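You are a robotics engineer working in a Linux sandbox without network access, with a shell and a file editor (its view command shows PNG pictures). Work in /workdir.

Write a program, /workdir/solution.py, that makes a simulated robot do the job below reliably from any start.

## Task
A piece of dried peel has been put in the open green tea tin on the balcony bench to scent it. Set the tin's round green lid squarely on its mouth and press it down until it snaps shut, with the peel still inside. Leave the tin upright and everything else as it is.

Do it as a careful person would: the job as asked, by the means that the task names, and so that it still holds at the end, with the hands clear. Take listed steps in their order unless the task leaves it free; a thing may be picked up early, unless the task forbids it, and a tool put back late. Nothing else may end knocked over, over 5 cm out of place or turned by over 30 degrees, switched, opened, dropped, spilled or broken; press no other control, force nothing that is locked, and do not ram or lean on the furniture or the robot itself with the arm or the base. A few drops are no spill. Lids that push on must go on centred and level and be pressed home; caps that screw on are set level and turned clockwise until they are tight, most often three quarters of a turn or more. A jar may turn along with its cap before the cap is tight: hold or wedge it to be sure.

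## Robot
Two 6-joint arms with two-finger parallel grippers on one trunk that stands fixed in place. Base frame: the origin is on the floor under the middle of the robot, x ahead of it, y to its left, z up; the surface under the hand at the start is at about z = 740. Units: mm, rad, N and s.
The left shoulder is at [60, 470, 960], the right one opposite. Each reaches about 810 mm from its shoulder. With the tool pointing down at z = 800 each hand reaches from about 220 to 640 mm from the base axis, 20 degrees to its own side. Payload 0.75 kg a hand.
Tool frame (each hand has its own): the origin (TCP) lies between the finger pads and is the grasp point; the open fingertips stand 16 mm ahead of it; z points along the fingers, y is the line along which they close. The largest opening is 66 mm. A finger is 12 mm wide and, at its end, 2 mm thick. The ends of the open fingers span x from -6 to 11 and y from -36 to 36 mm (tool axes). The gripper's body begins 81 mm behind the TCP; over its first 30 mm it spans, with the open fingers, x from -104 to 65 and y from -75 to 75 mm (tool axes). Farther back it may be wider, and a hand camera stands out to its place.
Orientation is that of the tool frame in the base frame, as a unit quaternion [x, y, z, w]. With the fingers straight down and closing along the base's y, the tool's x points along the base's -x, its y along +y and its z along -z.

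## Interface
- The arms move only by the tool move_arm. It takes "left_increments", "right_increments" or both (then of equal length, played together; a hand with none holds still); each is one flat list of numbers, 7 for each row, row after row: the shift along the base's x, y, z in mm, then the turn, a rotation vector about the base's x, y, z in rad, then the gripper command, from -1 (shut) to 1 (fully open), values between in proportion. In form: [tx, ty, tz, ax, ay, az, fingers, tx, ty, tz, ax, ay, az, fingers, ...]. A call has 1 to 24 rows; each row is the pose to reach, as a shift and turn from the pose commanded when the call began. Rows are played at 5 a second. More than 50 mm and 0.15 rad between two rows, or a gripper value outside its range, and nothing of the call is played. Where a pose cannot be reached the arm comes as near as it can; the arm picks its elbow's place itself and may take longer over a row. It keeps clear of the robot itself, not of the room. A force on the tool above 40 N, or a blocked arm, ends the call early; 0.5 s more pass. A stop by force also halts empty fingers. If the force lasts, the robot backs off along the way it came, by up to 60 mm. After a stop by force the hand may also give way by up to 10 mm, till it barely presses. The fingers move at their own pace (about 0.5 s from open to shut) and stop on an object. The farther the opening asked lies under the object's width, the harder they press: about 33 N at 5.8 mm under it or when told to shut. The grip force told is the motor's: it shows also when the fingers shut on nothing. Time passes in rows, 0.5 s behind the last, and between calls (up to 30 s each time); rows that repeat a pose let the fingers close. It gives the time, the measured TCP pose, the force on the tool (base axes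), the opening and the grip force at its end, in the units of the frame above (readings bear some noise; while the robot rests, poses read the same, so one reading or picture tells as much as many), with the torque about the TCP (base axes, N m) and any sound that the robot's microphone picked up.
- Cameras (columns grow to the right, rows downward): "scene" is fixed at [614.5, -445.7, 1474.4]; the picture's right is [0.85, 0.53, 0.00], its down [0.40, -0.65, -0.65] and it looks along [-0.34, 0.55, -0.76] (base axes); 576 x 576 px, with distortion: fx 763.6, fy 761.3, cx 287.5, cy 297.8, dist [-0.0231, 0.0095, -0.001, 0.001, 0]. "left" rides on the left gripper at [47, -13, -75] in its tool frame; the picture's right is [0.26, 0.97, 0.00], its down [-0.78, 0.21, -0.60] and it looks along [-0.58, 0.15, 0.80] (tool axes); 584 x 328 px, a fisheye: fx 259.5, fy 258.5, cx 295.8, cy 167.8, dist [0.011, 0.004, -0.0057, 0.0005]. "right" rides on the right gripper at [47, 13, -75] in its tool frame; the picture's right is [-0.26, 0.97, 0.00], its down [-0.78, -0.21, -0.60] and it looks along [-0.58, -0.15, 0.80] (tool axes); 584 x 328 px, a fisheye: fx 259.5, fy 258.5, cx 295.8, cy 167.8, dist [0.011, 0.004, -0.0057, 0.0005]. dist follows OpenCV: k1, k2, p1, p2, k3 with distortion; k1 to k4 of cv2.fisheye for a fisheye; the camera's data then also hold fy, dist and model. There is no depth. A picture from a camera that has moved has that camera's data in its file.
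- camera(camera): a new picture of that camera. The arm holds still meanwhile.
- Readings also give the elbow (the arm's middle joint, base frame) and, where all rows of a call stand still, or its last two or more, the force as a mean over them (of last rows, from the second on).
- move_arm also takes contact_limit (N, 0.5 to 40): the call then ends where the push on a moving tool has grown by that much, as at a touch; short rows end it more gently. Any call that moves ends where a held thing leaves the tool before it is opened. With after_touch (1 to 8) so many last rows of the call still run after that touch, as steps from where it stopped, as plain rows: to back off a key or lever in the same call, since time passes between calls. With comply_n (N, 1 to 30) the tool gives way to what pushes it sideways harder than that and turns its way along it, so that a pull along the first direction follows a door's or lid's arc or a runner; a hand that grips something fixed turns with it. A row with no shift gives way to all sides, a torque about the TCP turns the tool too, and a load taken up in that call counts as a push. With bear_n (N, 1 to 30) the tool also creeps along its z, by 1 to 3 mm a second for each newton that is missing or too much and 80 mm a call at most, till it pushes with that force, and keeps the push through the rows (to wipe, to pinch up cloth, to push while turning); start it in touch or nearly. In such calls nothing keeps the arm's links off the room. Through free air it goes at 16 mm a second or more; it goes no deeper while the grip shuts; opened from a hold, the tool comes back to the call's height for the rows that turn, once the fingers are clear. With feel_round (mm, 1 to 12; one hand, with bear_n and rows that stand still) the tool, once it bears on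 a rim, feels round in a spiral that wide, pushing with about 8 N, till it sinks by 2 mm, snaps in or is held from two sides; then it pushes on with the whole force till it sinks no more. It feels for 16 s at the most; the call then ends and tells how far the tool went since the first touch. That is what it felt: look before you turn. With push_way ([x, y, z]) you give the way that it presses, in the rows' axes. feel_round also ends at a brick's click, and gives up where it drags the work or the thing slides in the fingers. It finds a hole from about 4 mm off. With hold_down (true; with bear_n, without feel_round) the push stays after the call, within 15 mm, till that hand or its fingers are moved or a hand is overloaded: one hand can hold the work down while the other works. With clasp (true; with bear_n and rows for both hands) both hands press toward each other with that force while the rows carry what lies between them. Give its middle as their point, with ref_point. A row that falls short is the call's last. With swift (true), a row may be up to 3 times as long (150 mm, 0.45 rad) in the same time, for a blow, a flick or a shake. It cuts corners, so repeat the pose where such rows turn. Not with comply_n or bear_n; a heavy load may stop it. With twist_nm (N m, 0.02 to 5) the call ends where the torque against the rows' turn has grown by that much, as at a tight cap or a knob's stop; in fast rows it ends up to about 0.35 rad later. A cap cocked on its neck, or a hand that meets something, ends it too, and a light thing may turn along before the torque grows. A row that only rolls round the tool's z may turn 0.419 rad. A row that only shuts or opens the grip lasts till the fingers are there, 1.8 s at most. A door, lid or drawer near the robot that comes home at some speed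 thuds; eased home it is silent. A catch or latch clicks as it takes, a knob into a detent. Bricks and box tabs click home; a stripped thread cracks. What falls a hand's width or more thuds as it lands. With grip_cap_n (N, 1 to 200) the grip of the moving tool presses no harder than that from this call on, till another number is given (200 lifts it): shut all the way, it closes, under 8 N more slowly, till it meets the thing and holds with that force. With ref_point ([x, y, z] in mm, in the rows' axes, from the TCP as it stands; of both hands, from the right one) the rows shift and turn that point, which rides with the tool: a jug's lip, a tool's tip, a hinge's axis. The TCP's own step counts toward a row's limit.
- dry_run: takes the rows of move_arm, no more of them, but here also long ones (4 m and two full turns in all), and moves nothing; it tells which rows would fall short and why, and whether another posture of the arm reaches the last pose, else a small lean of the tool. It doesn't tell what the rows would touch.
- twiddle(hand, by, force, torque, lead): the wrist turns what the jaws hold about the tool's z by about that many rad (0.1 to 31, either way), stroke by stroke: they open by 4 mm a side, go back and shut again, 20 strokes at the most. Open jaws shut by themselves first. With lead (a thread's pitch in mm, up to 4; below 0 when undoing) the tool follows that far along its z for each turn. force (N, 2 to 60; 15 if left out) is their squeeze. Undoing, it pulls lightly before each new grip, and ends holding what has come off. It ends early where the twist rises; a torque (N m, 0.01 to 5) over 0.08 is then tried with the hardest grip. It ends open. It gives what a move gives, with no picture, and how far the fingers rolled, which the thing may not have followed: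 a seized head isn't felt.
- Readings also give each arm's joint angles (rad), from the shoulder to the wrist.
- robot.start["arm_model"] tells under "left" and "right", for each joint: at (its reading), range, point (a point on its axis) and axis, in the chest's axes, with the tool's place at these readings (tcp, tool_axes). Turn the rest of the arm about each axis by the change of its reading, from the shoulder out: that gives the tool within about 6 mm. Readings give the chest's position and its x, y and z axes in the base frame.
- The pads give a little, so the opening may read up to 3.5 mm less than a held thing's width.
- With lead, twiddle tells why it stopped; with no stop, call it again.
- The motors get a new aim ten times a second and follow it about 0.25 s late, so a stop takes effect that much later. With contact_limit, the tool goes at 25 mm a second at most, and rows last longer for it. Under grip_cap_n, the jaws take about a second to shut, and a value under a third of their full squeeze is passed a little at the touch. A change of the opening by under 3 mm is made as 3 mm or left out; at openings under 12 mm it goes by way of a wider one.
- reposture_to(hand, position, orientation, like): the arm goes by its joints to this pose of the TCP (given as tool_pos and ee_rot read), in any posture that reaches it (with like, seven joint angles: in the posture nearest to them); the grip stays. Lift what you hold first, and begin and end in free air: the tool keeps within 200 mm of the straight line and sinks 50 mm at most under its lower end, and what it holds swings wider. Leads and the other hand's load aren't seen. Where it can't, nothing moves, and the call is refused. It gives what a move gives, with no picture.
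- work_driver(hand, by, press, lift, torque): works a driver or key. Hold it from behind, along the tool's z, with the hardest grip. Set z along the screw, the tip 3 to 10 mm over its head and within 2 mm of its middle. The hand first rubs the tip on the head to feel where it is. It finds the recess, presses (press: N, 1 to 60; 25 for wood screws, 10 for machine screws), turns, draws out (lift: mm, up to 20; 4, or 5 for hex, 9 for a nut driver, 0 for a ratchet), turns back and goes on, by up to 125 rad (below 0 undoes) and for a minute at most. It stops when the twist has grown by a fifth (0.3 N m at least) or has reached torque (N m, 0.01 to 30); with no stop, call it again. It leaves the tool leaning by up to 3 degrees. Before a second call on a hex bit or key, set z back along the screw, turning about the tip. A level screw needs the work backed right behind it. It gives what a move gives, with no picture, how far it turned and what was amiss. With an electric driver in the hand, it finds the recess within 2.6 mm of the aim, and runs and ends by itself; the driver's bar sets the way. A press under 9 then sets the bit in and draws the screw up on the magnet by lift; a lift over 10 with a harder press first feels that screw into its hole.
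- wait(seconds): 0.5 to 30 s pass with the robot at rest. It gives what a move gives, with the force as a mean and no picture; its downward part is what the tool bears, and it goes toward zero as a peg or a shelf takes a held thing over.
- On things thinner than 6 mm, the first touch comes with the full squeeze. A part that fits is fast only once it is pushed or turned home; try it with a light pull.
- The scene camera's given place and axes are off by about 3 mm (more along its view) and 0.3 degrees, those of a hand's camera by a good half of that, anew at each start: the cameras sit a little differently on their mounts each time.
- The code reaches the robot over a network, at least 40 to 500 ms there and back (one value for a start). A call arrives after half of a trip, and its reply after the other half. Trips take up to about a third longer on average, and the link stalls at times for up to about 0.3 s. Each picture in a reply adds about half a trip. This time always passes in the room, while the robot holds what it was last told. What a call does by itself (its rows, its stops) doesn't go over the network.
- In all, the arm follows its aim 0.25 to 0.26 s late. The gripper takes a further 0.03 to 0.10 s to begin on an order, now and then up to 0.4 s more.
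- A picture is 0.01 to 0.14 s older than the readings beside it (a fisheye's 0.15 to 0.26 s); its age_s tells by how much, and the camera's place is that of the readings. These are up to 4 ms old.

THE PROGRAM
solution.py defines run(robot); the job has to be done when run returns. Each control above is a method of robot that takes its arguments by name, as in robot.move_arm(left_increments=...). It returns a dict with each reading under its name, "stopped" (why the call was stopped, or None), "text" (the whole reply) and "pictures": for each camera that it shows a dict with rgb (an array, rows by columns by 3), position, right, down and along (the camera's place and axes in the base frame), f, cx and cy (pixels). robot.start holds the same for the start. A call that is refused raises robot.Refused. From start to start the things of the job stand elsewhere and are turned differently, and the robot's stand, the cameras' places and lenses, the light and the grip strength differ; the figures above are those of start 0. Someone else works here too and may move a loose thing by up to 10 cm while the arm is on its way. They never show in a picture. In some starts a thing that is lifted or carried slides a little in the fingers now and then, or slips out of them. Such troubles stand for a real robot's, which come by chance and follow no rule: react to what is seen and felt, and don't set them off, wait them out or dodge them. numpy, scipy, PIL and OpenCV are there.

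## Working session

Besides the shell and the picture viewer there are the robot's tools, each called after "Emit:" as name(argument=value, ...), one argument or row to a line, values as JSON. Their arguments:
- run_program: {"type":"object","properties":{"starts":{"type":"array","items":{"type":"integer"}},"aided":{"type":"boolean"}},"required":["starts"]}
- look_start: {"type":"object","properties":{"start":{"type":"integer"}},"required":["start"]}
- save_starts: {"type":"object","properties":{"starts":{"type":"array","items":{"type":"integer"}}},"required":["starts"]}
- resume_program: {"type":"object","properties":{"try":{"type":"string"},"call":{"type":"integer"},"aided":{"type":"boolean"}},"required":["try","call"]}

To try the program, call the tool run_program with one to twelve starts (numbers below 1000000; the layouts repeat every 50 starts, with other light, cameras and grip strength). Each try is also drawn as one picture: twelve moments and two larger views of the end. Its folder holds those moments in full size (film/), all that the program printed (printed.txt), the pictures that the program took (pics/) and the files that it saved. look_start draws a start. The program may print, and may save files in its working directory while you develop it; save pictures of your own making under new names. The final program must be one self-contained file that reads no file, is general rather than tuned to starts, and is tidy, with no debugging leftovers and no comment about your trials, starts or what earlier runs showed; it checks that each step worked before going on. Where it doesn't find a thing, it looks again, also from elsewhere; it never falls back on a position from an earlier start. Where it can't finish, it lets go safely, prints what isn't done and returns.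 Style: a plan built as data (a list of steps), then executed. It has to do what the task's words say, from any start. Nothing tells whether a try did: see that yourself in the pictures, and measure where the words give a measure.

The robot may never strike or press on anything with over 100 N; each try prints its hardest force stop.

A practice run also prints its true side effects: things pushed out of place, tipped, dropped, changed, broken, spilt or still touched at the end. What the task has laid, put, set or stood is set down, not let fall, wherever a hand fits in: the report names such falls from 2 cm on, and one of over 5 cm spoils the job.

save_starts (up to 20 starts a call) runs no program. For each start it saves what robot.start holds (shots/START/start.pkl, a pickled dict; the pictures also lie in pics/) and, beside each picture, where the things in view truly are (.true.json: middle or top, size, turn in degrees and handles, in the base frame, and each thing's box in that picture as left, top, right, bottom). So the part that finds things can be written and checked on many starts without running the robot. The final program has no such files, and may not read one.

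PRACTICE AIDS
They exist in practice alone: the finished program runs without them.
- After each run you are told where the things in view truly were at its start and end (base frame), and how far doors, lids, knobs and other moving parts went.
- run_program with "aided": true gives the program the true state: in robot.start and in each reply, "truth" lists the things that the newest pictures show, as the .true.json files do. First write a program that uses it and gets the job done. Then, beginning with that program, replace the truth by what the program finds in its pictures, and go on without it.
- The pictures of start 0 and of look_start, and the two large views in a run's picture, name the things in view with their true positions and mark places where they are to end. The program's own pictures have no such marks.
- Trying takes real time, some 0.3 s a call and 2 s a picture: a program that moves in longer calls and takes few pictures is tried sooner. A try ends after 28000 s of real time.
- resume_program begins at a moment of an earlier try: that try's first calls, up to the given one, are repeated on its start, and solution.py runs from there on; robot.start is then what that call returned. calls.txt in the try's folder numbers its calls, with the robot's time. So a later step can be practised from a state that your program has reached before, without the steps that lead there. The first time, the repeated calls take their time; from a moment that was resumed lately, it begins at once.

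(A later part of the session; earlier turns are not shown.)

```bash
cd /workdir; wc -l src/*.py; cat mk.sh; cat runs/015_start0/trace.txt; echo ------; cat runs/015_start3/trace.txt
```

```text
  113 src/a_base.py
  294 src/b_vision.py
  172 src/c_arm.py
  310 src/d_job.py
   59 src/z_dev.py
  948 total
#!/bin/bash
cd /workdir; if [ "$1" = final ]; then cat src/[a-y]_*.py > solution.py; else cat src/[a-z]_*.py > solution.py; fi; python -m py_compile solution.py && wc -l solution.py
> survey call None
    survey () None t=3 lid [460, 80, 777]/0 tin [480, -133, 803]/0
     R([ 468.1 -126.2  850.5] ax[1.7 2.2] s0.95 v0.77) R([632.1 198.  863.4] ax[ 9.8 -3.2] s0.81 v0.83) None [(array([ 0.8, -2.4, -0.8]), 0.94), (array([-2.1,  0.9,  1.4]), 1.0)]
> pinch call 4
  X pinch_way () TypeError("'NoneType' object is not subscriptable") t=3 lid [460, 80, 777]/0 tin [480, -133, 803]/0
  X pinch () TypeError("'NoneType' object is not subscriptable") t=3 lid [460, 80, 777]/0 tin [480, -133, 803]/0
Traceback (most recent call last):
  File "solution.py", line 945, in run
    try: _run(_Spy(robot))
         ~~~~^^^^^^^^^^^^^
  File "solution.py", line 886, in run
    step(job)
    ~~~~^^^^^
  File "solution.py", line 928, in g
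    try: r=f(s,*a,**k)
           ~^^^^^^^^^^
  File "solution.py", line 711, in pinch
    arm, yaw = self.pinch_way()
               ~~~~~~~~~~~~~~^^
  File "solution.py", line 928, in g
    try: r=f(s,*a,**k)
           ~^^^^^^^^^^
  File "solution.py", line 681, in pinch_way
    R, room = attitude(yaw, PINCH_PITCH, arm.sign * np.pi / 2), overhang(self.soap, yaw)
                                                                ~~~~~~~~^^^^^^^^^^^^^^^^
  File "solution.py", line 405, in overhang
    free &= (np.abs((tips - soap[0]) @ about_z(soap[1]))[:, :2] > SOAP_SIZE[:2] / 2).any(1)
                            ~~~~^^^
TypeError: 'NoneType' object is not subscriptable

------
> survey call None
    survey () None t=3 lid [510, 30, 777]/0 tin [530, -208, 803]/0
     R([ 532.2 -198.6  859.5] ax[-2.4 -1.4] s0.98 v1.00) R([513.9  48.5 777.4] ax[ 2.8 -2.8] s1.00 v1.00) ([1.5 1.5 0. ],1.54) [(array([0., 0., 0.]), 0.0), (array([ 0.2, -1.1,  0.2]), 0.97)]
> pinch call 4
    pinch_way () (right,0.26) t=3 lid [510, 30, 777]/0 tin [530, -208, 803]/0
    see_lid (pic8) R([511.8  28.5 775.7] ax[ 0.5 -1.7] s1.00 v1.00) t=18 lid [510, 30, 777]/0 tin [530, -208, 803]/0
    see_lid (pic10) R([511.7  29.1 778.7] ax[ 0.7 -1.8] s0.99 v0.91) t=21 lid [510, 30, 777]/0 tin [530, -208, 803]/0
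    see_lid (pic12) R([511.2  28.7 778.8] ax[ 0.6 -1.8] s1.00 v0.77) t=23 lid [510, 30, 777]/0 tin [530, -208, 803]/0
    see_lid (pic14) R([510.9  28.8 778.9] ax[ 0.5 -1.7] s0.98 v0.82) t=25 lid [510, 30, 777]/0 tin [530, -208, 803]/0
    see_lid (pic17) R([509.8  28.5 778.7] ax[ 0.9 -1.8] s0.87 v0.85) t=29 lid [510, 30, 777]/0 tin [530, -208, 803]/0
   held 21 [  1.  -15.7  44. ] [-0.6 54.3 18.4] s0.95 v0.75 gap 7.2 t=36 lid [499, 42, 918]/35 tin [530, -208, 803]/0
    pinch () None t=36 lid [499, 42, 918]/35 tin [530, -208, 803]/0
> lay call 21
   held 23 [ -0.4 -16.9  45.1] [ 0.1 54.2 18.5] s0.97 v0.74 gap 7.2 t=40 lid [460, -195, 920]/34 tin [530, -208, 803]/0
    see_tin (pic23,R([ 461.4 -198.3  919.5] ax[31.   0.4] s0.97 v0.74),30) R([ 529.6 -210.6  866.7] ax[-2.7 -0.5] s0.88 v0.78) t=40 lid [460, -195, 920]/34 tin [530, -208, 803]/0
   held 25 [  0.  -16.   44.2] [ 0.4 54.4 18.1] s0.93 v0.75 gap 7.0 t=43 lid [496, -207, 923]/21 tin [530, -208, 803]/0
    see_tin (pic25,R([ 496.2 -209.8  924. ] ax[19.2 -0.2] s0.93 v0.75),15) R([ 527.1 -207.8  870.6] ax[-3.7 -0.9] s0.70 v0.98) t=43 lid [496, -207, 923]/21 tin [530, -208, 803]/0
   held 27 [  0.8 -16.   44.2] [ 0.6 54.4 18. ] s0.93 v0.74 gap 7.0 t=45 lid [505, -205, 900]/20 tin [530, -208, 803]/0
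    see_tin (pic27,R([ 505.5 -207.8  901.8] ax[18.1 -0.2] s0.93 v0.74),15) R([ 526.7 -207.9  869.9] ax[-3.6 -0.7] s0.67 v0.87) t=45 lid [505, -205, 900]/20 tin [530, -208, 803]/0
   held 29 [  0.4 -16.1  44.7] [ 0.4 54.4 18. ] s0.92 v0.74 gap 7.0 t=47 lid [509, -206, 888]/20 tin [530, -208, 803]/0
    see_tin (pic29,R([ 509.9 -208.   889.3] ax[18.1 -0.3] s0.92 v0.74),15) R([ 527.2 -208.3  869.6] ax[-3.6 -0.7] s0.74 v0.69) t=47 lid [509, -206, 888]/20 tin [530, -208, 803]/0
   !! 33 None thud
  X see_lid (pic34) Setback('the lid is not where it was') t=56 lid [355, -184, 747]/178 tin [530, -208, 803]/0
  X see_lid_on_tin (pic34) Setback('the lid is not where it was') t=56 lid [355, -184, 747]/178 tin [530, -208, 803]/0
  X lay () Setback('the lid is not where it was') t=56 lid [355, -184, 747]/178 tin [530, -208, 803]/0
> withdraw call 34
    withdraw () None t=60 lid [355, -184, 745]/180 tin [530, -208, 803]/0
```

```bash
cd /workdir; cat src/a_base.py src/b_vision.py
```

```text
"""Set the round lid on the open tea tin and press it home.

The lid is wider than the jaws, so it is pinched where it overhangs what it lies on. It is laid on the mouth
a little off centre, which lets the lower finger leave outside the tin, then nudged into its seat and pressed.
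All close work is aimed from the working hand's own camera, since the arms' readings are off by centimetres.
Lengths are in mm, angles in rad and forces in N.
"""
from dataclasses import dataclass

import cv2
import numpy as np
from scipy.spatial.transform import Rotation

UP = np.array([0.0, 0.0, 1.0])
DEG = np.pi / 180
BENCH_Z = 740.0
LID_RADIUS, LID_HEIGHT = 43.0, 9.6
TIN_RADIUS, TIN_HEIGHT = 39.3, 127.0
TIN_BANDS = (9.0, 27.0, 119.0)          # below the rim: brown to cream, cream to label, label to cream
SOAP_SIZE = np.array([100.0, 55.0, 32.0])
TIP_Z = 16.5                            # the fingertips along the tool's z
WIDE_OPEN = 66.0


class Setback(Exception):
    """A step did not have the effect that it should have had."""


# ---------------------------------------------------------------------------------------------- geometry

def norm(v):
    return float(np.linalg.norm(v))


def unit(v):
    return v / np.maximum(np.linalg.norm(v, axis=-1, keepdims=True), 1e-9)


def flat(v):
    return v * [1.0, 1.0, 0.0]


def heading(yaw):
    return np.array([np.cos(yaw), np.sin(yaw), 0.0])


def bearing(v):
    return float(np.arctan2(v[1], v[0]))


def turn(vector):
    return Rotation.from_rotvec(vector).as_matrix()


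def turn_between(first, second):
    return Rotation.from_matrix(second @ first.T).as_rotvec()


def about_z(angle):
    c, s = np.cos(angle), np.sin(angle)
    return np.array([[c, -s, 0.0], [s, c, 0.0], [0.0, 0.0, 1.0]])


def about_y(angle):
    c, s = np.cos(angle), np.sin(angle)
    return np.array([[c, 0.0, s], [0.0, 1.0, 0.0], [-s, 0.0, c]])


def attitude(yaw, pitch, roll=0.0):
    """Tool axes for fingers that point along yaw, pitch below the level."""
    return about_z(yaw) @ about_y(np.pi / 2 + pitch) @ about_z(roll)


def across(axis):
    u = unit(np.cross(axis, [0.0, 1.0, 0.0] if abs(axis[1]) < 0.9 else [1.0, 0.0, 0.0]))
    return u, np.cross(axis, u)


def ring(axis, count):
    u, v = across(axis)
    angles = np.linspace(0, 2 * np.pi, count, endpoint=False)[:, None]
    return np.cos(angles) * u + np.sin(angles) * v


@dataclass
class Round:
    """A round thing as one camera sees it: the lid by its middle, the tin by the middle of its mouth."""
    centre: np.ndarray
    axis: np.ndarray
    score: float = 0.0                  # the share of the outline in view that the picture bears out
    shown: float = 0.0                  # the share of the outline that is in view
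    spread: np.ndarray = None           # covariance of centre and axis

    @property
    def merit(self):
        return self.score * np.sqrt(self.shown)

    @property
    def frame(self):
        """The least turn that takes the base's vertical to the axis."""
        lean = np.cross(UP, self.axis)
        return turn(unit(lean) * np.arctan2(norm(lean), self.axis[2]))

    @property
    def lean(self):
        return float(np.arccos(np.clip(self.axis[2], -1, 1)))

    def place(self, offset):
        return self.centre + self.frame @ offset

    def local(self, point):
        return (point - self.centre) @ self.frame


# ------------------------------------------------------------------------------------------------ vision

GREEN, RED, BLUE, WARM, DARK = range(5)
FINGER_PROFILE = dict(z=[-66, -50, -40, 17], half_width=[22, 26, 21, 7], inner=[6, 5, 4, 0], outer=[27, 27, 17, 3])
FINGER_LINES = np.array([[[6.3, 33.2, 16.7], [-2.2, 33.2, 16.7]],      # an open finger's outline, tool axes
                         [[-3.9, 34.1, 14.2], [-10.5, 35.3, -11.8]],
                         [[8.9, 36.0, 14.2], [14.0, 41.0, -6.0]]])


class Picture:
    """A picture from a hand's camera, with the pose of that hand."""

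    def __init__(self, data, arm):
        self.data = data
        self.tcp, self.tool, self.gap = arm.p, arm.R, arm.gap
        self.origin = np.array(data["position"], float) + arm.R @ arm.camera_shift
        self.axes = np.column_stack([data["right"], data["down"], data["along"]])
        self.rgb = cv2.GaussianBlur(data["rgb"].astype(np.float32), (0, 0), 0.7)
        self.height, self.width = self.rgb.shape[:2]
        r, g, b = np.log(self.rgb + 10).transpose(2, 0, 1)
        self.features = np.dstack([100 * (g - r), 50 * r, 50 * b, 50 * (r - b), -20 * (r + g + b)])

    def project(self, points):
        x, y, z = np.moveaxis((points - self.origin) @ self.axes, -1, 0)
        radius = np.hypot(x, y) + 1e-9
        angle = np.arctan2(radius, z)
        scale = angle * np.polyval([*self.data["dist"][3::-1], 1], np.minimum(angle ** 2, 2)) / radius
        return np.stack([self.data["f"] * x * scale + self.data["cx"], self.data["fy"] * y * scale + self.data["cy"]], -1)

    def rays(self, pixels):
        x = (pixels[..., 0] - self.data["cx"]) / self.data["f"]
        y = (pixels[..., 1] - self.data["cy"]) / self.data["fy"]
        radius = np.hypot(x, y) + 1e-9
        angle = radius / np.polyval([*self.data["dist"][3::-1], 1], radius ** 2)
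        return np.stack([x / radius * np.sin(angle), y / radius * np.sin(angle), np.cos(angle)], -1) @ self.axes.T

    def framed(self, points):
        u, v = np.moveaxis(self.project(points), -1, 0)
        return (v > 3) & (v < self.height - 4) & (np.hypot(u - self.width / 2, v - self.height / 2) < self.width / 2 - 10)

    def visible(self, points):
        """Which points are in the picture and not behind the hand's own fingers."""
        seen = self.framed(points)
        start, rays = (self.origin - self.tcp) @ self.tool, (points - self.origin) @ self.tool
        for z in np.linspace(-66, 17, 28):
            t = (z - start[2]) / np.maximum(rays[..., 2], 1e-3)
            x, y = np.abs(start[0] + t * rays[..., 0]), np.abs(start[1] + t * rays[..., 1]) - self.gap / 2
            half, inner, outer = (np.interp(z, FINGER_PROFILE["z"], FINGER_PROFILE[key])
                                  for key in ("half_width", "inner", "outer"))
            seen &= ~((t < 1.05) & (x < half + 1.5) & (y > inner - 0.3) & (y < outer + 1.5))
        return seen

    def behind_lid(self, points, lid):
        way = self.origin + np.linspace(0.3, 1, 80)[:, None, None] * (points - self.origin) - lid.centre
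        z = way @ lid.axis
        return ((np.abs(z) < LID_HEIGHT / 2 + 1.5) & (np.sum(way ** 2, -1) - z ** 2 < (LID_RADIUS + 1.5) ** 2)).any(0)


def sample(image, pixels):
    pixels = pixels.astype(np.float32)
    planes = [cv2.remap(np.ascontiguousarray(image[..., k:k + 3]), pixels, None, cv2.INTER_LINEAR,
                        borderMode=cv2.BORDER_REPLICATE) for k in range(0, image.shape[2], 3)]
    return np.dstack(planes)


# An outline is a list of edges: (points, tangents, the side on which the feature is higher, feature).

def flanks(thing, radius, eye):
    way = eye - thing.centre
    way = way - thing.axis * (way @ thing.axis)
    if norm(way) < radius + 8:
        return []
    near, side = radius / norm(way), np.cross(thing.axis, unit(way))
    return [near * unit(way) + s * np.sqrt(1 - near ** 2) * side for s in (1, -1)]


def lid_outline(lid, picture):
    eye, spokes, edges = picture.origin - lid.centre, ring(lid.axis, 96), []
    wall_shows = spokes @ eye > LID_RADIUS
    for side in (lid.axis, -lid.axis):
        out = spokes[wall_shows != (eye @ side > LID_HEIGHT / 2)]
        edges.append((lid.centre + side * LID_HEIGHT / 2 + (LID_RADIUS - 0.3) * out, np.cross(side, out), -out - side, GREEN))
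    for out in flanks(lid, LID_RADIUS, picture.origin):
        edges.append((lid.centre + LID_RADIUS * out + np.outer([-2.5, -1, 1, 2.5], lid.axis), lid.axis, -out, GREEN))
    return edges


def tin_outline(tin, picture):
    eye, spokes, axis = picture.origin - tin.centre, ring(tin.axis, 72), tin.axis
    out = spokes[np.sum(spokes * unit(eye + 60 * axis - TIN_RADIUS * spokes), 1) > 0.12]
    edges = [(tin.centre - depth * axis + TIN_RADIUS * out, np.cross(axis, out), higher * axis, feature)
             for depth, higher, feature in zip(TIN_BANDS, (-1, 1, -1), (BLUE, RED, RED))]
    if eye @ axis > 15:
        edges.append((tin.centre + (TIN_RADIUS - 0.8) * spokes, np.cross(axis, spokes), spokes, WARM))
    depths = np.linspace(TIN_BANDS[1] + 4, TIN_BANDS[2] - 4, 20)
    for out in flanks(tin, TIN_RADIUS, picture.origin):
        edges.append((tin.centre + TIN_RADIUS * out - np.outer(depths, axis), axis, -out, GREEN))
    return edges


def finger_outline(hand, picture):
    edges = []
    for ends in (*FINGER_LINES, *FINGER_LINES * [1, -1, 1]):
        start, end = hand.centre + ends @ picture.tool.T
        inside = hand.centre + picture.tool @ [0, np.sign(ends[0, 1]) * 38, 4]
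        points = np.linspace(start, end, 16)
        edges.append((points, unit(end - start), unit(inside - points), DARK))
    return edges


def trace(picture, outline, thing, cover):
    """The outline's points that are in view, their pixels, normals and features, and their share of the whole."""
    edges = outline(thing, picture)
    points, tangents, sides = (np.vstack([np.broadcast_to(e[k], e[0].shape) for e in edges]) for k in range(3))
    features = np.concatenate([np.full(len(e[0]), e[3]) for e in edges])
    pixels = picture.project(points)
    normals = unit(picture.project(points + 0.1 * tangents) - pixels)[:, ::-1] * [-1, 1]
    normals *= np.sign(np.sum(normals * (picture.project(points + 0.1 * sides) - pixels), 1))[:, None]
    seen = picture.framed(points) if outline is finger_outline else picture.visible(points)
    if cover is not None:
        seen &= ~picture.behind_lid(points, cover)
    return points[seen], pixels[seen], normals[seen], features[seen], seen.mean() if len(seen) else 0.0


def find_edges(picture, pixels, normals, features, reach):
    """How far along each normal the picture's edge lies, and how clear it is."""
    steps = np.arange(-reach - 2.5, reach + 2.6, 0.5)
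    lines, rows = pixels[:, None] + steps[None, :, None] * normals[:, None], np.arange(len(pixels))
    profile = sample(picture.features, lines)[rows, :, features]
    slope = (profile[:, 4:] - profile[:, :-4] + profile[:, 3:-1] - profile[:, 1:-3])[:, 3:-3] / 2
    best = np.argmax(slope * np.exp(-0.3 * (steps[5:-5] / reach) ** 2), 1)
    colours = sample(picture.rgb, lines)[rows[:, None], best[:, None] + np.arange(11)]
    change = colours[:, -1] - colours[:, 0]
    blend = np.einsum("nkc,nc->nk", colours - colours[:, :1], change) / (np.sum(change ** 2, 1)[:, None] + 1)
    halfway = 0.5 * (5.5 - np.clip(blend, 0, 1).sum(1))
    return steps[5:-5][best] + np.clip(halfway, -1, 1), np.clip((slope[rows, best] - 2) / 5, 0, 1)


def fit(picture, outline, guess, cover=None, free=(30.0, 5 * DEG), reaches=(8, 6, 4, 3, 2, 2)):
    """Lay a thing's outline on the picture's edges. free: how far its centre and axis may be from the guess."""
    thing = guess
    prior = np.diag(np.repeat(free, (3, 2)) ** -2.0)
    for reach in reaches:
        points, pixels, normals, features, shown = trace(picture, outline, thing, cover)
        if len(points) < 12:
            return Round(guess.centre, guess.axis)
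        gaps, clarity = find_edges(picture, pixels, normals, features, reach)
        u, v = across(thing.axis)
        motions = (*np.eye(3), np.cross(u, points - thing.centre), np.cross(v, points - thing.centre))
        effect = np.stack([np.sum(normals * (picture.project(points + 0.01 * m) - pixels), 1) * 100 for m in motions], 1)
        back = np.cross(thing.axis, guess.axis)
        pull, step = np.r_[guess.centre - thing.centre, back @ u, back @ v], np.zeros(5)
        for scale in (reach / 2, reach / 3, reach / 4 + 0.2, reach / 4 + 0.2):
            weights = clarity / (1 + ((gaps - effect @ step) / scale) ** 2) ** 2
            information = effect.T @ (effect * weights[:, None]) + prior
            step = np.linalg.solve(information, effect.T @ (weights * gaps) + prior @ pull)
        thing = Round(thing.centre + step[:3], turn(step[3] * u + step[4] * v) @ thing.axis)
    to_axis = np.block([[np.eye(3), np.zeros((3, 2))], [np.zeros((3, 3)), np.column_stack([-v, u])]])
    thing.score, thing.shown = float(np.mean(clarity * (np.abs(gaps - effect @ step) < 1.2))), shown
    thing.spread = to_axis @ np.linalg.inv(information) @ to_axis.T
    return thing


def slide(picture, outline, guess, cover, doubt):
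    """A coarse match: the outline is slid over the picture at several sizes, by up to doubt mm."""
    _, pixels, normals, features, _ = trace(picture, outline, guess, cover)
    if len(pixels) < 12:
        return guess
    distance = norm(guess.centre - picture.origin)
    stride = max(1.5, doubt / distance * picture.data["f"] / 10)
    soft, columns = cv2.GaussianBlur(picture.features, (0, 0), 0.65 * stride), np.arange(len(pixels))
    shifts = stride * np.mgrid[-10:11, -10:11].reshape(2, -1).T
    middle, matches = picture.project(guess.centre), []
    for zoom in 1 + np.linspace(-1, 1, 5) * min(doubt / distance, 0.2):
        moved = middle + (pixels - middle) * zoom + shifts[:, None]
        contrast = sample(soft, moved + stride * normals) - sample(soft, moved - stride * normals)
        scores = np.tanh(contrast[:, columns, features] / 20).mean(1)
        matches.append((scores.max(), zoom, shifts[scores.argmax()]))
    _, zoom, shift = max(matches, key=lambda match: match[0])
    return Round(picture.origin + picture.rays(middle + shift) * distance / zoom, guess.axis)


def track(picture, outline, guess, cover=None, doubt=30.0, free=(30.0, 5 * DEG)):
    """The best of the fits that start from the guess itself and from coarse matches around it."""
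    starts = guess, slide(picture, outline, guess, cover, doubt / 3), slide(picture, outline, guess, cover, doubt)
    return max((fit(picture, outline, start, cover, free) for start in starts), key=lambda thing: thing.merit)


def colour(picture, points):
    """The mean and the scatter of each feature at those of the points that are in view."""
    points = points[picture.visible(points)]
    if len(points) < 3:
        return np.full((2, 5), np.nan)
    values = sample(picture.features, picture.project(points)[None])[0]
    return values.mean(0), values.std(0)


def is_lid(picture, lid, strict=False):
    if lid.score < (0.8 if strict else 0.65) or lid.shown < (0.6 if strict else 0.35):
        return False
    near_face = lid.axis * np.sign((picture.origin - lid.centre) @ lid.axis) * LID_HEIGHT / 2
    mean, scatter = colour(picture, lid.centre + near_face + np.vstack([r * ring(lid.axis, 12) for r in (8, 18, 28)]))
    if strict:
        return 8 < mean[GREEN] < 58 and scatter[GREEN] < 6.5 and mean[WARM] > -28
    return mean[GREEN] > 0


def is_tin(picture, tin, least_shown=0.3):
    if tin.score < 0.6 or tin.shown < least_shown or tin.lean > 14 * DEG:
        return False
    spokes = ring(tin.axis, 48)
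    wall = tin.centre + TIN_RADIUS * spokes[spokes @ unit(flat(picture.origin - tin.centre)) > 0.5]
    label, _ = colour(picture, np.vstack([wall - depth * tin.axis for depth in (40, 60, 80, 100)]))
    cream, _ = colour(picture, np.vstack([wall - depth * tin.axis for depth in (22, 123)]))
    return label[GREEN] > cream[GREEN] + 8 and cream[RED] > label[RED] + 10


def green_spots(picture):
    """The rays through the middles of the picture's green patches."""
    green = cv2.GaussianBlur(np.clip(picture.features[..., GREEN], -20, 35), (0, 0), 8)
    rows, columns = np.nonzero((green == cv2.dilate(green, np.ones((25, 25)))) & (green > -5))
    spots = []
    for k in np.argsort(-green[rows, columns]):
        spot = np.array([columns[k], rows[k]], float)
        if all(norm(spot - other) > 18 for other in spots):
            spots.append(spot)
    return [picture.rays(spot) for spot in spots]


def in_work_area(point):
    return 170 < point[0] < 720 and abs(point[1]) < 450


def spots_at(picture, height):
    points = [picture.origin + ray * (height - picture.origin[2]) / min(ray[2], -1e-3) for ray in green_spots(picture)]
    return [point for point in points if in_work_area(point)]


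def best(things):
    return max(things, key=lambda thing: thing.merit, default=None)


def search_lid(picture):
    guesses = [Round(point, UP) for height in (20, TIN_HEIGHT) for point in spots_at(picture, BENCH_Z + height)]
    fits = [track(picture, lid_outline, guess, free=(30.0, 15 * DEG)) for guess in guesses]
    return best(lid for lid in fits if is_lid(picture, lid, strict=True) and in_work_area(lid.centre)
                and -45 < lid.centre[2] - BENCH_Z < TIN_HEIGHT + 45)


def search_tin(picture, cover=None):
    guesses = [Round(point + 25 * unit(flat(point - picture.origin)) + 72 * UP, UP)
               for point in spots_at(picture, BENCH_Z + TIN_HEIGHT - 72)]
    fits = [track(picture, tin_outline, guess, cover) for guess in guesses]
    return best(tin for tin in fits if is_tin(picture, tin, 0.5) and abs(tin.centre[2] - BENCH_Z - TIN_HEIGHT) < 45)


def soap_under(picture, lid):
    """The middle and the yaw of the yellow soap in the lid's frame, or None if the lid does not lie on it."""
    grid = np.mgrid[-110:111:4, -110:111:4].reshape(2, -1).T
    points = lid.centre + np.c_[grid, np.full(len(grid), -20.0)] @ lid.frame.T
    points = points[picture.visible(points) & ~picture.behind_lid(points, lid)]
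    if len(points) < 200:
        return None
    values = sample(picture.features, picture.project(points)[None])[0]
    yellow = values[:, GREEN] + 2 * values[:, WARM]
    yellow = np.clip((yellow - np.median(yellow) - 20) / 25, 0, 1) * (values[:, GREEN] < 5)
    eye, rays = lid.local(picture.origin), (points - picture.origin) @ lid.frame
    top, foot = (eye + rays * ((z - eye[2]) / rays[:, 2:]) for z in (-LID_HEIGHT / 2 - 1, -LID_HEIGHT / 2 - SOAP_SIZE[2] + 1))

    def overlaps(middles, yaw):
        first, last = ((end @ about_z(yaw))[None, :, :2] - (middles @ about_z(yaw))[:, None, :2] for end in (top, foot))
        crossings = [(s * (SOAP_SIZE[:2] / 2 - 1) - first) / (last - first + 1e-6) for s in (1, -1)]
        inside = np.maximum(np.minimum(*crossings).max(-1), 0) < np.minimum(np.maximum(*crossings).min(-1), 1)
        return inside @ yellow / (inside @ (1 - yellow) + yellow.sum() + 1)

    middle, yaw = np.zeros(3), 0.0
    for stride, yaws in ((8.0, np.arange(0, 180, 10)), (1.5, np.arange(-8, 9, 2))):
        middles = middle + stride * np.c_[np.mgrid[-4:5, -4:5].reshape(2, -1).T, np.zeros(81)]
        table = np.array([overlaps(middles, yaw + change * DEG) for change in yaws])
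        row, column = np.unravel_index(table.argmax(), table.shape)
        middle, yaw = middles[column], yaw + yaws[row] * DEG
    return (middle, yaw) if table.max() > 0.45 else None


def overhang(soap, yaw):
    """How far a finger that points along yaw can go under the lid's edge before it meets the soap."""
    depths = np.arange(0.0, 40.0, 0.5)
    free = np.ones(len(depths), bool)
    for side in (-7, 0, 7):
        tips = np.outer(depths - LID_RADIUS, heading(yaw)) + side * heading(yaw + np.pi / 2)
        free &= (np.abs((tips - soap[0]) @ about_z(soap[1]))[:, :2] > SOAP_SIZE[:2] / 2).any(1)
    return depths[-1] if free.all() else depths[np.argmin(free)]
```

```bash
cd /workdir; cat src/c_arm.py
```

```text
# -------------------------------------------------------------------------------------------------- arms

UPPER_ARM, FOREARM, HAND, ELBOW_CRANK = 305.9, 300.0, 200.0, 0.1974
JOINT_LOW = np.array([-3.054, -1.815, 0.035, -3.054, -1.833, -3.054])
JOINT_HIGH = np.array([3.054, 1.222, 3.107, 3.054, 2.199, 3.054])
STIFFNESS = np.array([43.0, 265.0, 227.0, 10.4, 37.0, 10.4]) * 1e3       # N mm / rad
LEAST_STEP = np.array([1.0, 1.0, 1.5, 6.0, 3.0, 8.0]) * 1e-3             # smaller joint motions are left out


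class Arm:
    """One arm. Its soft joints sag and stick, so each aim leads the wanted pose by the sag and the friction."""

    def __init__(self, robot, side):
        self.robot, self.side, self.sign = robot, side, -1 if side == "left" else 1
        self.shoulder = np.array([60.0, -470.0 * self.sign, 960.0])
        self.camera_shift, self.camera_score = np.zeros(3), 0.0
        self.learned = np.zeros((2, 6))         # extra lead of each joint, going down and going up in angle
        self.heard = ""
        self.read(robot.start)
        self.aim, self.grip = (self.p, self.R), WIDE_OPEN

    def read(self, reply):
        self.p = np.array(reply[f"{self.side}_tool_pos"], float)
        self.R = Rotation.from_quat(reply[f"{self.side}_ee_rot"]).as_matrix()
        self.gap = reply[f"{self.side}_finger_gap"]
        self.force = np.array(reply[f"{self.side}_contact_force"], float)
        self.q = np.delete(reply[f"{self.side}_joint angles"], 2)
        self.heard += f" {reply.get('heard') or ''}"

    def chain(self, q):
        """Elbow, wrist, TCP and tool axes at these joint angles."""
        waist = about_z(self.sign * q[0])
        elbow = self.shoulder + UPPER_ARM * (waist @ about_y(q[1] + ELBOW_CRANK))[:, 2]
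        forearm = waist @ about_y(q[1] + q[2])
        wrist = elbow + FOREARM * forearm[:, 2]
        tool = forearm @ about_z(self.sign * q[3]) @ about_y(q[4]) @ about_z(self.sign * q[5])
        return elbow, wrist, wrist + HAND * tool[:, 2], tool

    def postures(self, p, R):
        """The joint angles that give this pose, with the wrist bent one way and the other."""
        reach = p - HAND * R[:, 2] - self.shoulder
        length = norm(reach)
        if not 60 < length < UPPER_ARM + FOREARM:
            return []
        middle = np.arctan2(norm(flat(reach)), reach[2])
        upper = middle - np.arccos((UPPER_ARM ** 2 + length ** 2 - FOREARM ** 2) / (2 * UPPER_ARM * length))
        fore = middle + np.arccos((FOREARM ** 2 + length ** 2 - UPPER_ARM ** 2) / (2 * FOREARM * length))
        rest = (about_z(bearing(reach)) @ about_y(fore)).T @ R
        return [np.array([self.sign * bearing(reach), upper - ELBOW_CRANK, fore - upper + ELBOW_CRANK,
                          self.sign * np.arctan2(k * rest[1, 2], k * rest[0, 2]),
                          k * np.arccos(np.clip(rest[2, 2], -1, 1)),
                          self.sign * np.arctan2(k * rest[2, 1], -k * rest[2, 0])]) for k in (1, -1)]

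    def nearest(self, p, R, q):
        options = self.postures(p, R)
        if not options:
            raise Setback(f"the {self.side} hand cannot reach {np.round(p)}")
        return min(options, key=lambda other: np.abs(other - q).sum())

    @staticmethod
    def strain(q):
        """Zero for an easy posture; it grows near the joints' limits and with a straight elbow or wrist."""
        room = np.minimum(q - JOINT_LOW, JOINT_HIGH - q)
        if room.min() < 0.06 or q[2] < 0.55:
            return np.inf
        tight = np.r_[(0.3 - room) / 0.15, (1.15 - q[2]) / 0.35, (0.4 - abs(q[4])) / 0.25]
        return float(np.sum(np.maximum(tight, 0) ** 2) + 0.05 * (q[3] ** 2 + q[5] ** 2))

    def ease(self, p, R, bend=0):
        """The least strain at this pose; with bend, only with the wrist bent that way."""
        return min((self.strain(q) for q in self.postures(p, R) if q[4] * bend >= 0), default=np.inf)

    def lead(self, q, way):
        """What the aim must lie beyond the joints q to keep each moving the given way (-1, 1) or at rest (0)."""
        load = 2.28e-5 * np.dot([0.7, 1, 1], [norm(flat(point - self.shoulder)) for point in self.chain(q)[:3]])
        sag = np.array([0, -load, -0.0045, 0, -0.003 * np.cos(q[3]), 0])
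        friction = np.array([0.002, 0.75 * load, 0.007, 0.003, 0.004, 0.003])
        return sag + way * friction + (self.learned[0] * (1 - way) + self.learned[1] * (1 + way)) / 2

    def send(self, aims, grips):
        """Play aims given as joint angles. Returns why the arm stopped early, or None."""
        poses, last = [], self.aim
        for q, grip in zip(aims, grips):
            p, R = self.chain(q)[2:]
            swing = turn_between(last[1], R)
            count = int(max(norm(p - last[0]) / 45, norm(swing) / 0.13)) + 1
            poses += [(last[0] + (p - last[0]) * k / count, turn(swing * k / count) @ last[1], grip)
                      for k in range(1, count + 1)]
            last = p, R
        for first in range(0, len(poses), 24):
            chunk = poses[first:first + 24]
            rows = [[*(p - self.aim[0]), *turn_between(self.aim[1], R), 2 * grip / WIDE_OPEN - 1] for p, R, grip in chunk]
            reply = self.robot.move_arm(**{f"{self.side}_increments": np.ravel(rows).tolist()})
            self.read(reply)
            self.aim, self.grip = chunk[-1][:2], chunk[-1][2]
            if reply["stopped"]:
                self.aim = self.p, self.R
                return reply["stopped"]
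        return None

    def follow(self, poses, grips=None, free=True):
        """Move through the poses, one a row. Only moves in free air teach the lead."""
        path = [self.nearest(self.p, self.R, self.q)]
        for p, R in poses:
            path.append(self.nearest(p, R, path[-1]))
        path = np.array(path)
        steps = np.diff(path, axis=0)
        if np.abs(steps).max() > 1.2 or (path < JOINT_LOW).any() or (path > JOINT_HIGH).any():
            raise Setback(f"the {self.side} arm's joints do not allow this move")
        moving = np.ptp(path, axis=0) > LEAST_STEP
        ways = np.sign(steps) * moving
        grips = [self.grip] * len(poses) if grips is None else list(grips)
        aims = [q + self.lead(q, way) for q, way in zip([*path, path[-1]], [ways[0], *ways, ways[-1]])]
        stopped = self.send(aims, [self.grip, *grips, grips[-1]])
        if stopped:
            raise Setback(stopped)
        if free:
            missed = (path[-1] - self.nearest(self.p, self.R, self.q)) * moving * (ways[0] == ways[-1])
            side, joints = (ways[-1] > 0).astype(int), np.arange(6)
            self.learned[side, joints] = np.clip(self.learned[side, joints] + 0.5 * missed, -0.012, 0.012)

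    def glide(self, p, R=None, grip=None, pace=25.0, free=True):
        """A straight move at pace mm a row."""
        R = self.R if R is None else R
        swing = turn_between(self.R, R)
        count = int(max(norm(p - self.p) / pace, norm(swing) / min(0.012 * pace, 0.11))) + 1
        poses = [(self.p + (p - self.p) * k / count, turn(swing * k / count) @ self.R) for k in range(1, count + 1)]
        self.follow(poses, None if grip is None else [grip] * count, free)

    def settle(self, p, R=None, grip=None, pace=15.0, within=1.3):
        """A straight move, and small further ones until the reading is there."""
        R = self.R if R is None else R
        for _ in range(4):
            self.glide(p, R, grip, pace)
            if norm(p - self.p) < within:
                break

    def set_grip(self, *grips):
        self.follow([(self.p, self.R)] * len(grips), grips, free=False)

    def bear(self, p, R, force):
        """Push at pose p, R with this force by winding up each joint as far as its share of the load asks."""
        q = self.nearest(p, R, self.q)
        levers = np.array([self.chain(q + 1e-4 * e)[2] - self.chain(q)[2] for e in np.eye(6)]) / 1e-4
        aim = q + self.lead(q, np.zeros(6)) + levers @ force / STIFFNESS
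        return self.send([aim] * 3, [self.grip] * 3)

    def swing_to(self, p, R):
        """A long move by the joints, in free air, to the easiest posture for the pose."""
        q = min(self.postures(p, R), key=self.strain, default=None)
        if q is None:
            raise Setback(f"the {self.side} hand cannot reach {np.round(p)}")
        aim = self.chain(q + self.lead(q, np.sign(q - self.q)))[2:]
        reply = self.robot.reposture_to(hand=self.side, position=aim[0].tolist(), like=np.insert(q, 2, 0).tolist(),
                                        orientation=Rotation.from_matrix(aim[1]).as_quat().tolist())
        self.read(reply)
        self.aim = (self.p, self.R) if reply["stopped"] else aim
        if reply["stopped"]:
            raise Setback(reply["stopped"])

    def look(self):
        """A new picture. The open fingers in it show where the camera truly sits on the hand."""
        data = self.robot.camera(camera=self.side)["pictures"][self.side]
        picture = Picture(data, self)
        if self.gap > WIDE_OPEN - 1 and self.camera_score < 0.95:
            hand = track(picture, finger_outline, Round(self.p, UP), doubt=8.0, free=(3.0, 1e-4))
            if hand.score > max(self.camera_score, 0.75):
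                self.camera_shift, self.camera_score = self.camera_shift - (hand.centre - self.p) @ self.R, hand.score
                picture = Picture(data, self)
        return picture
```

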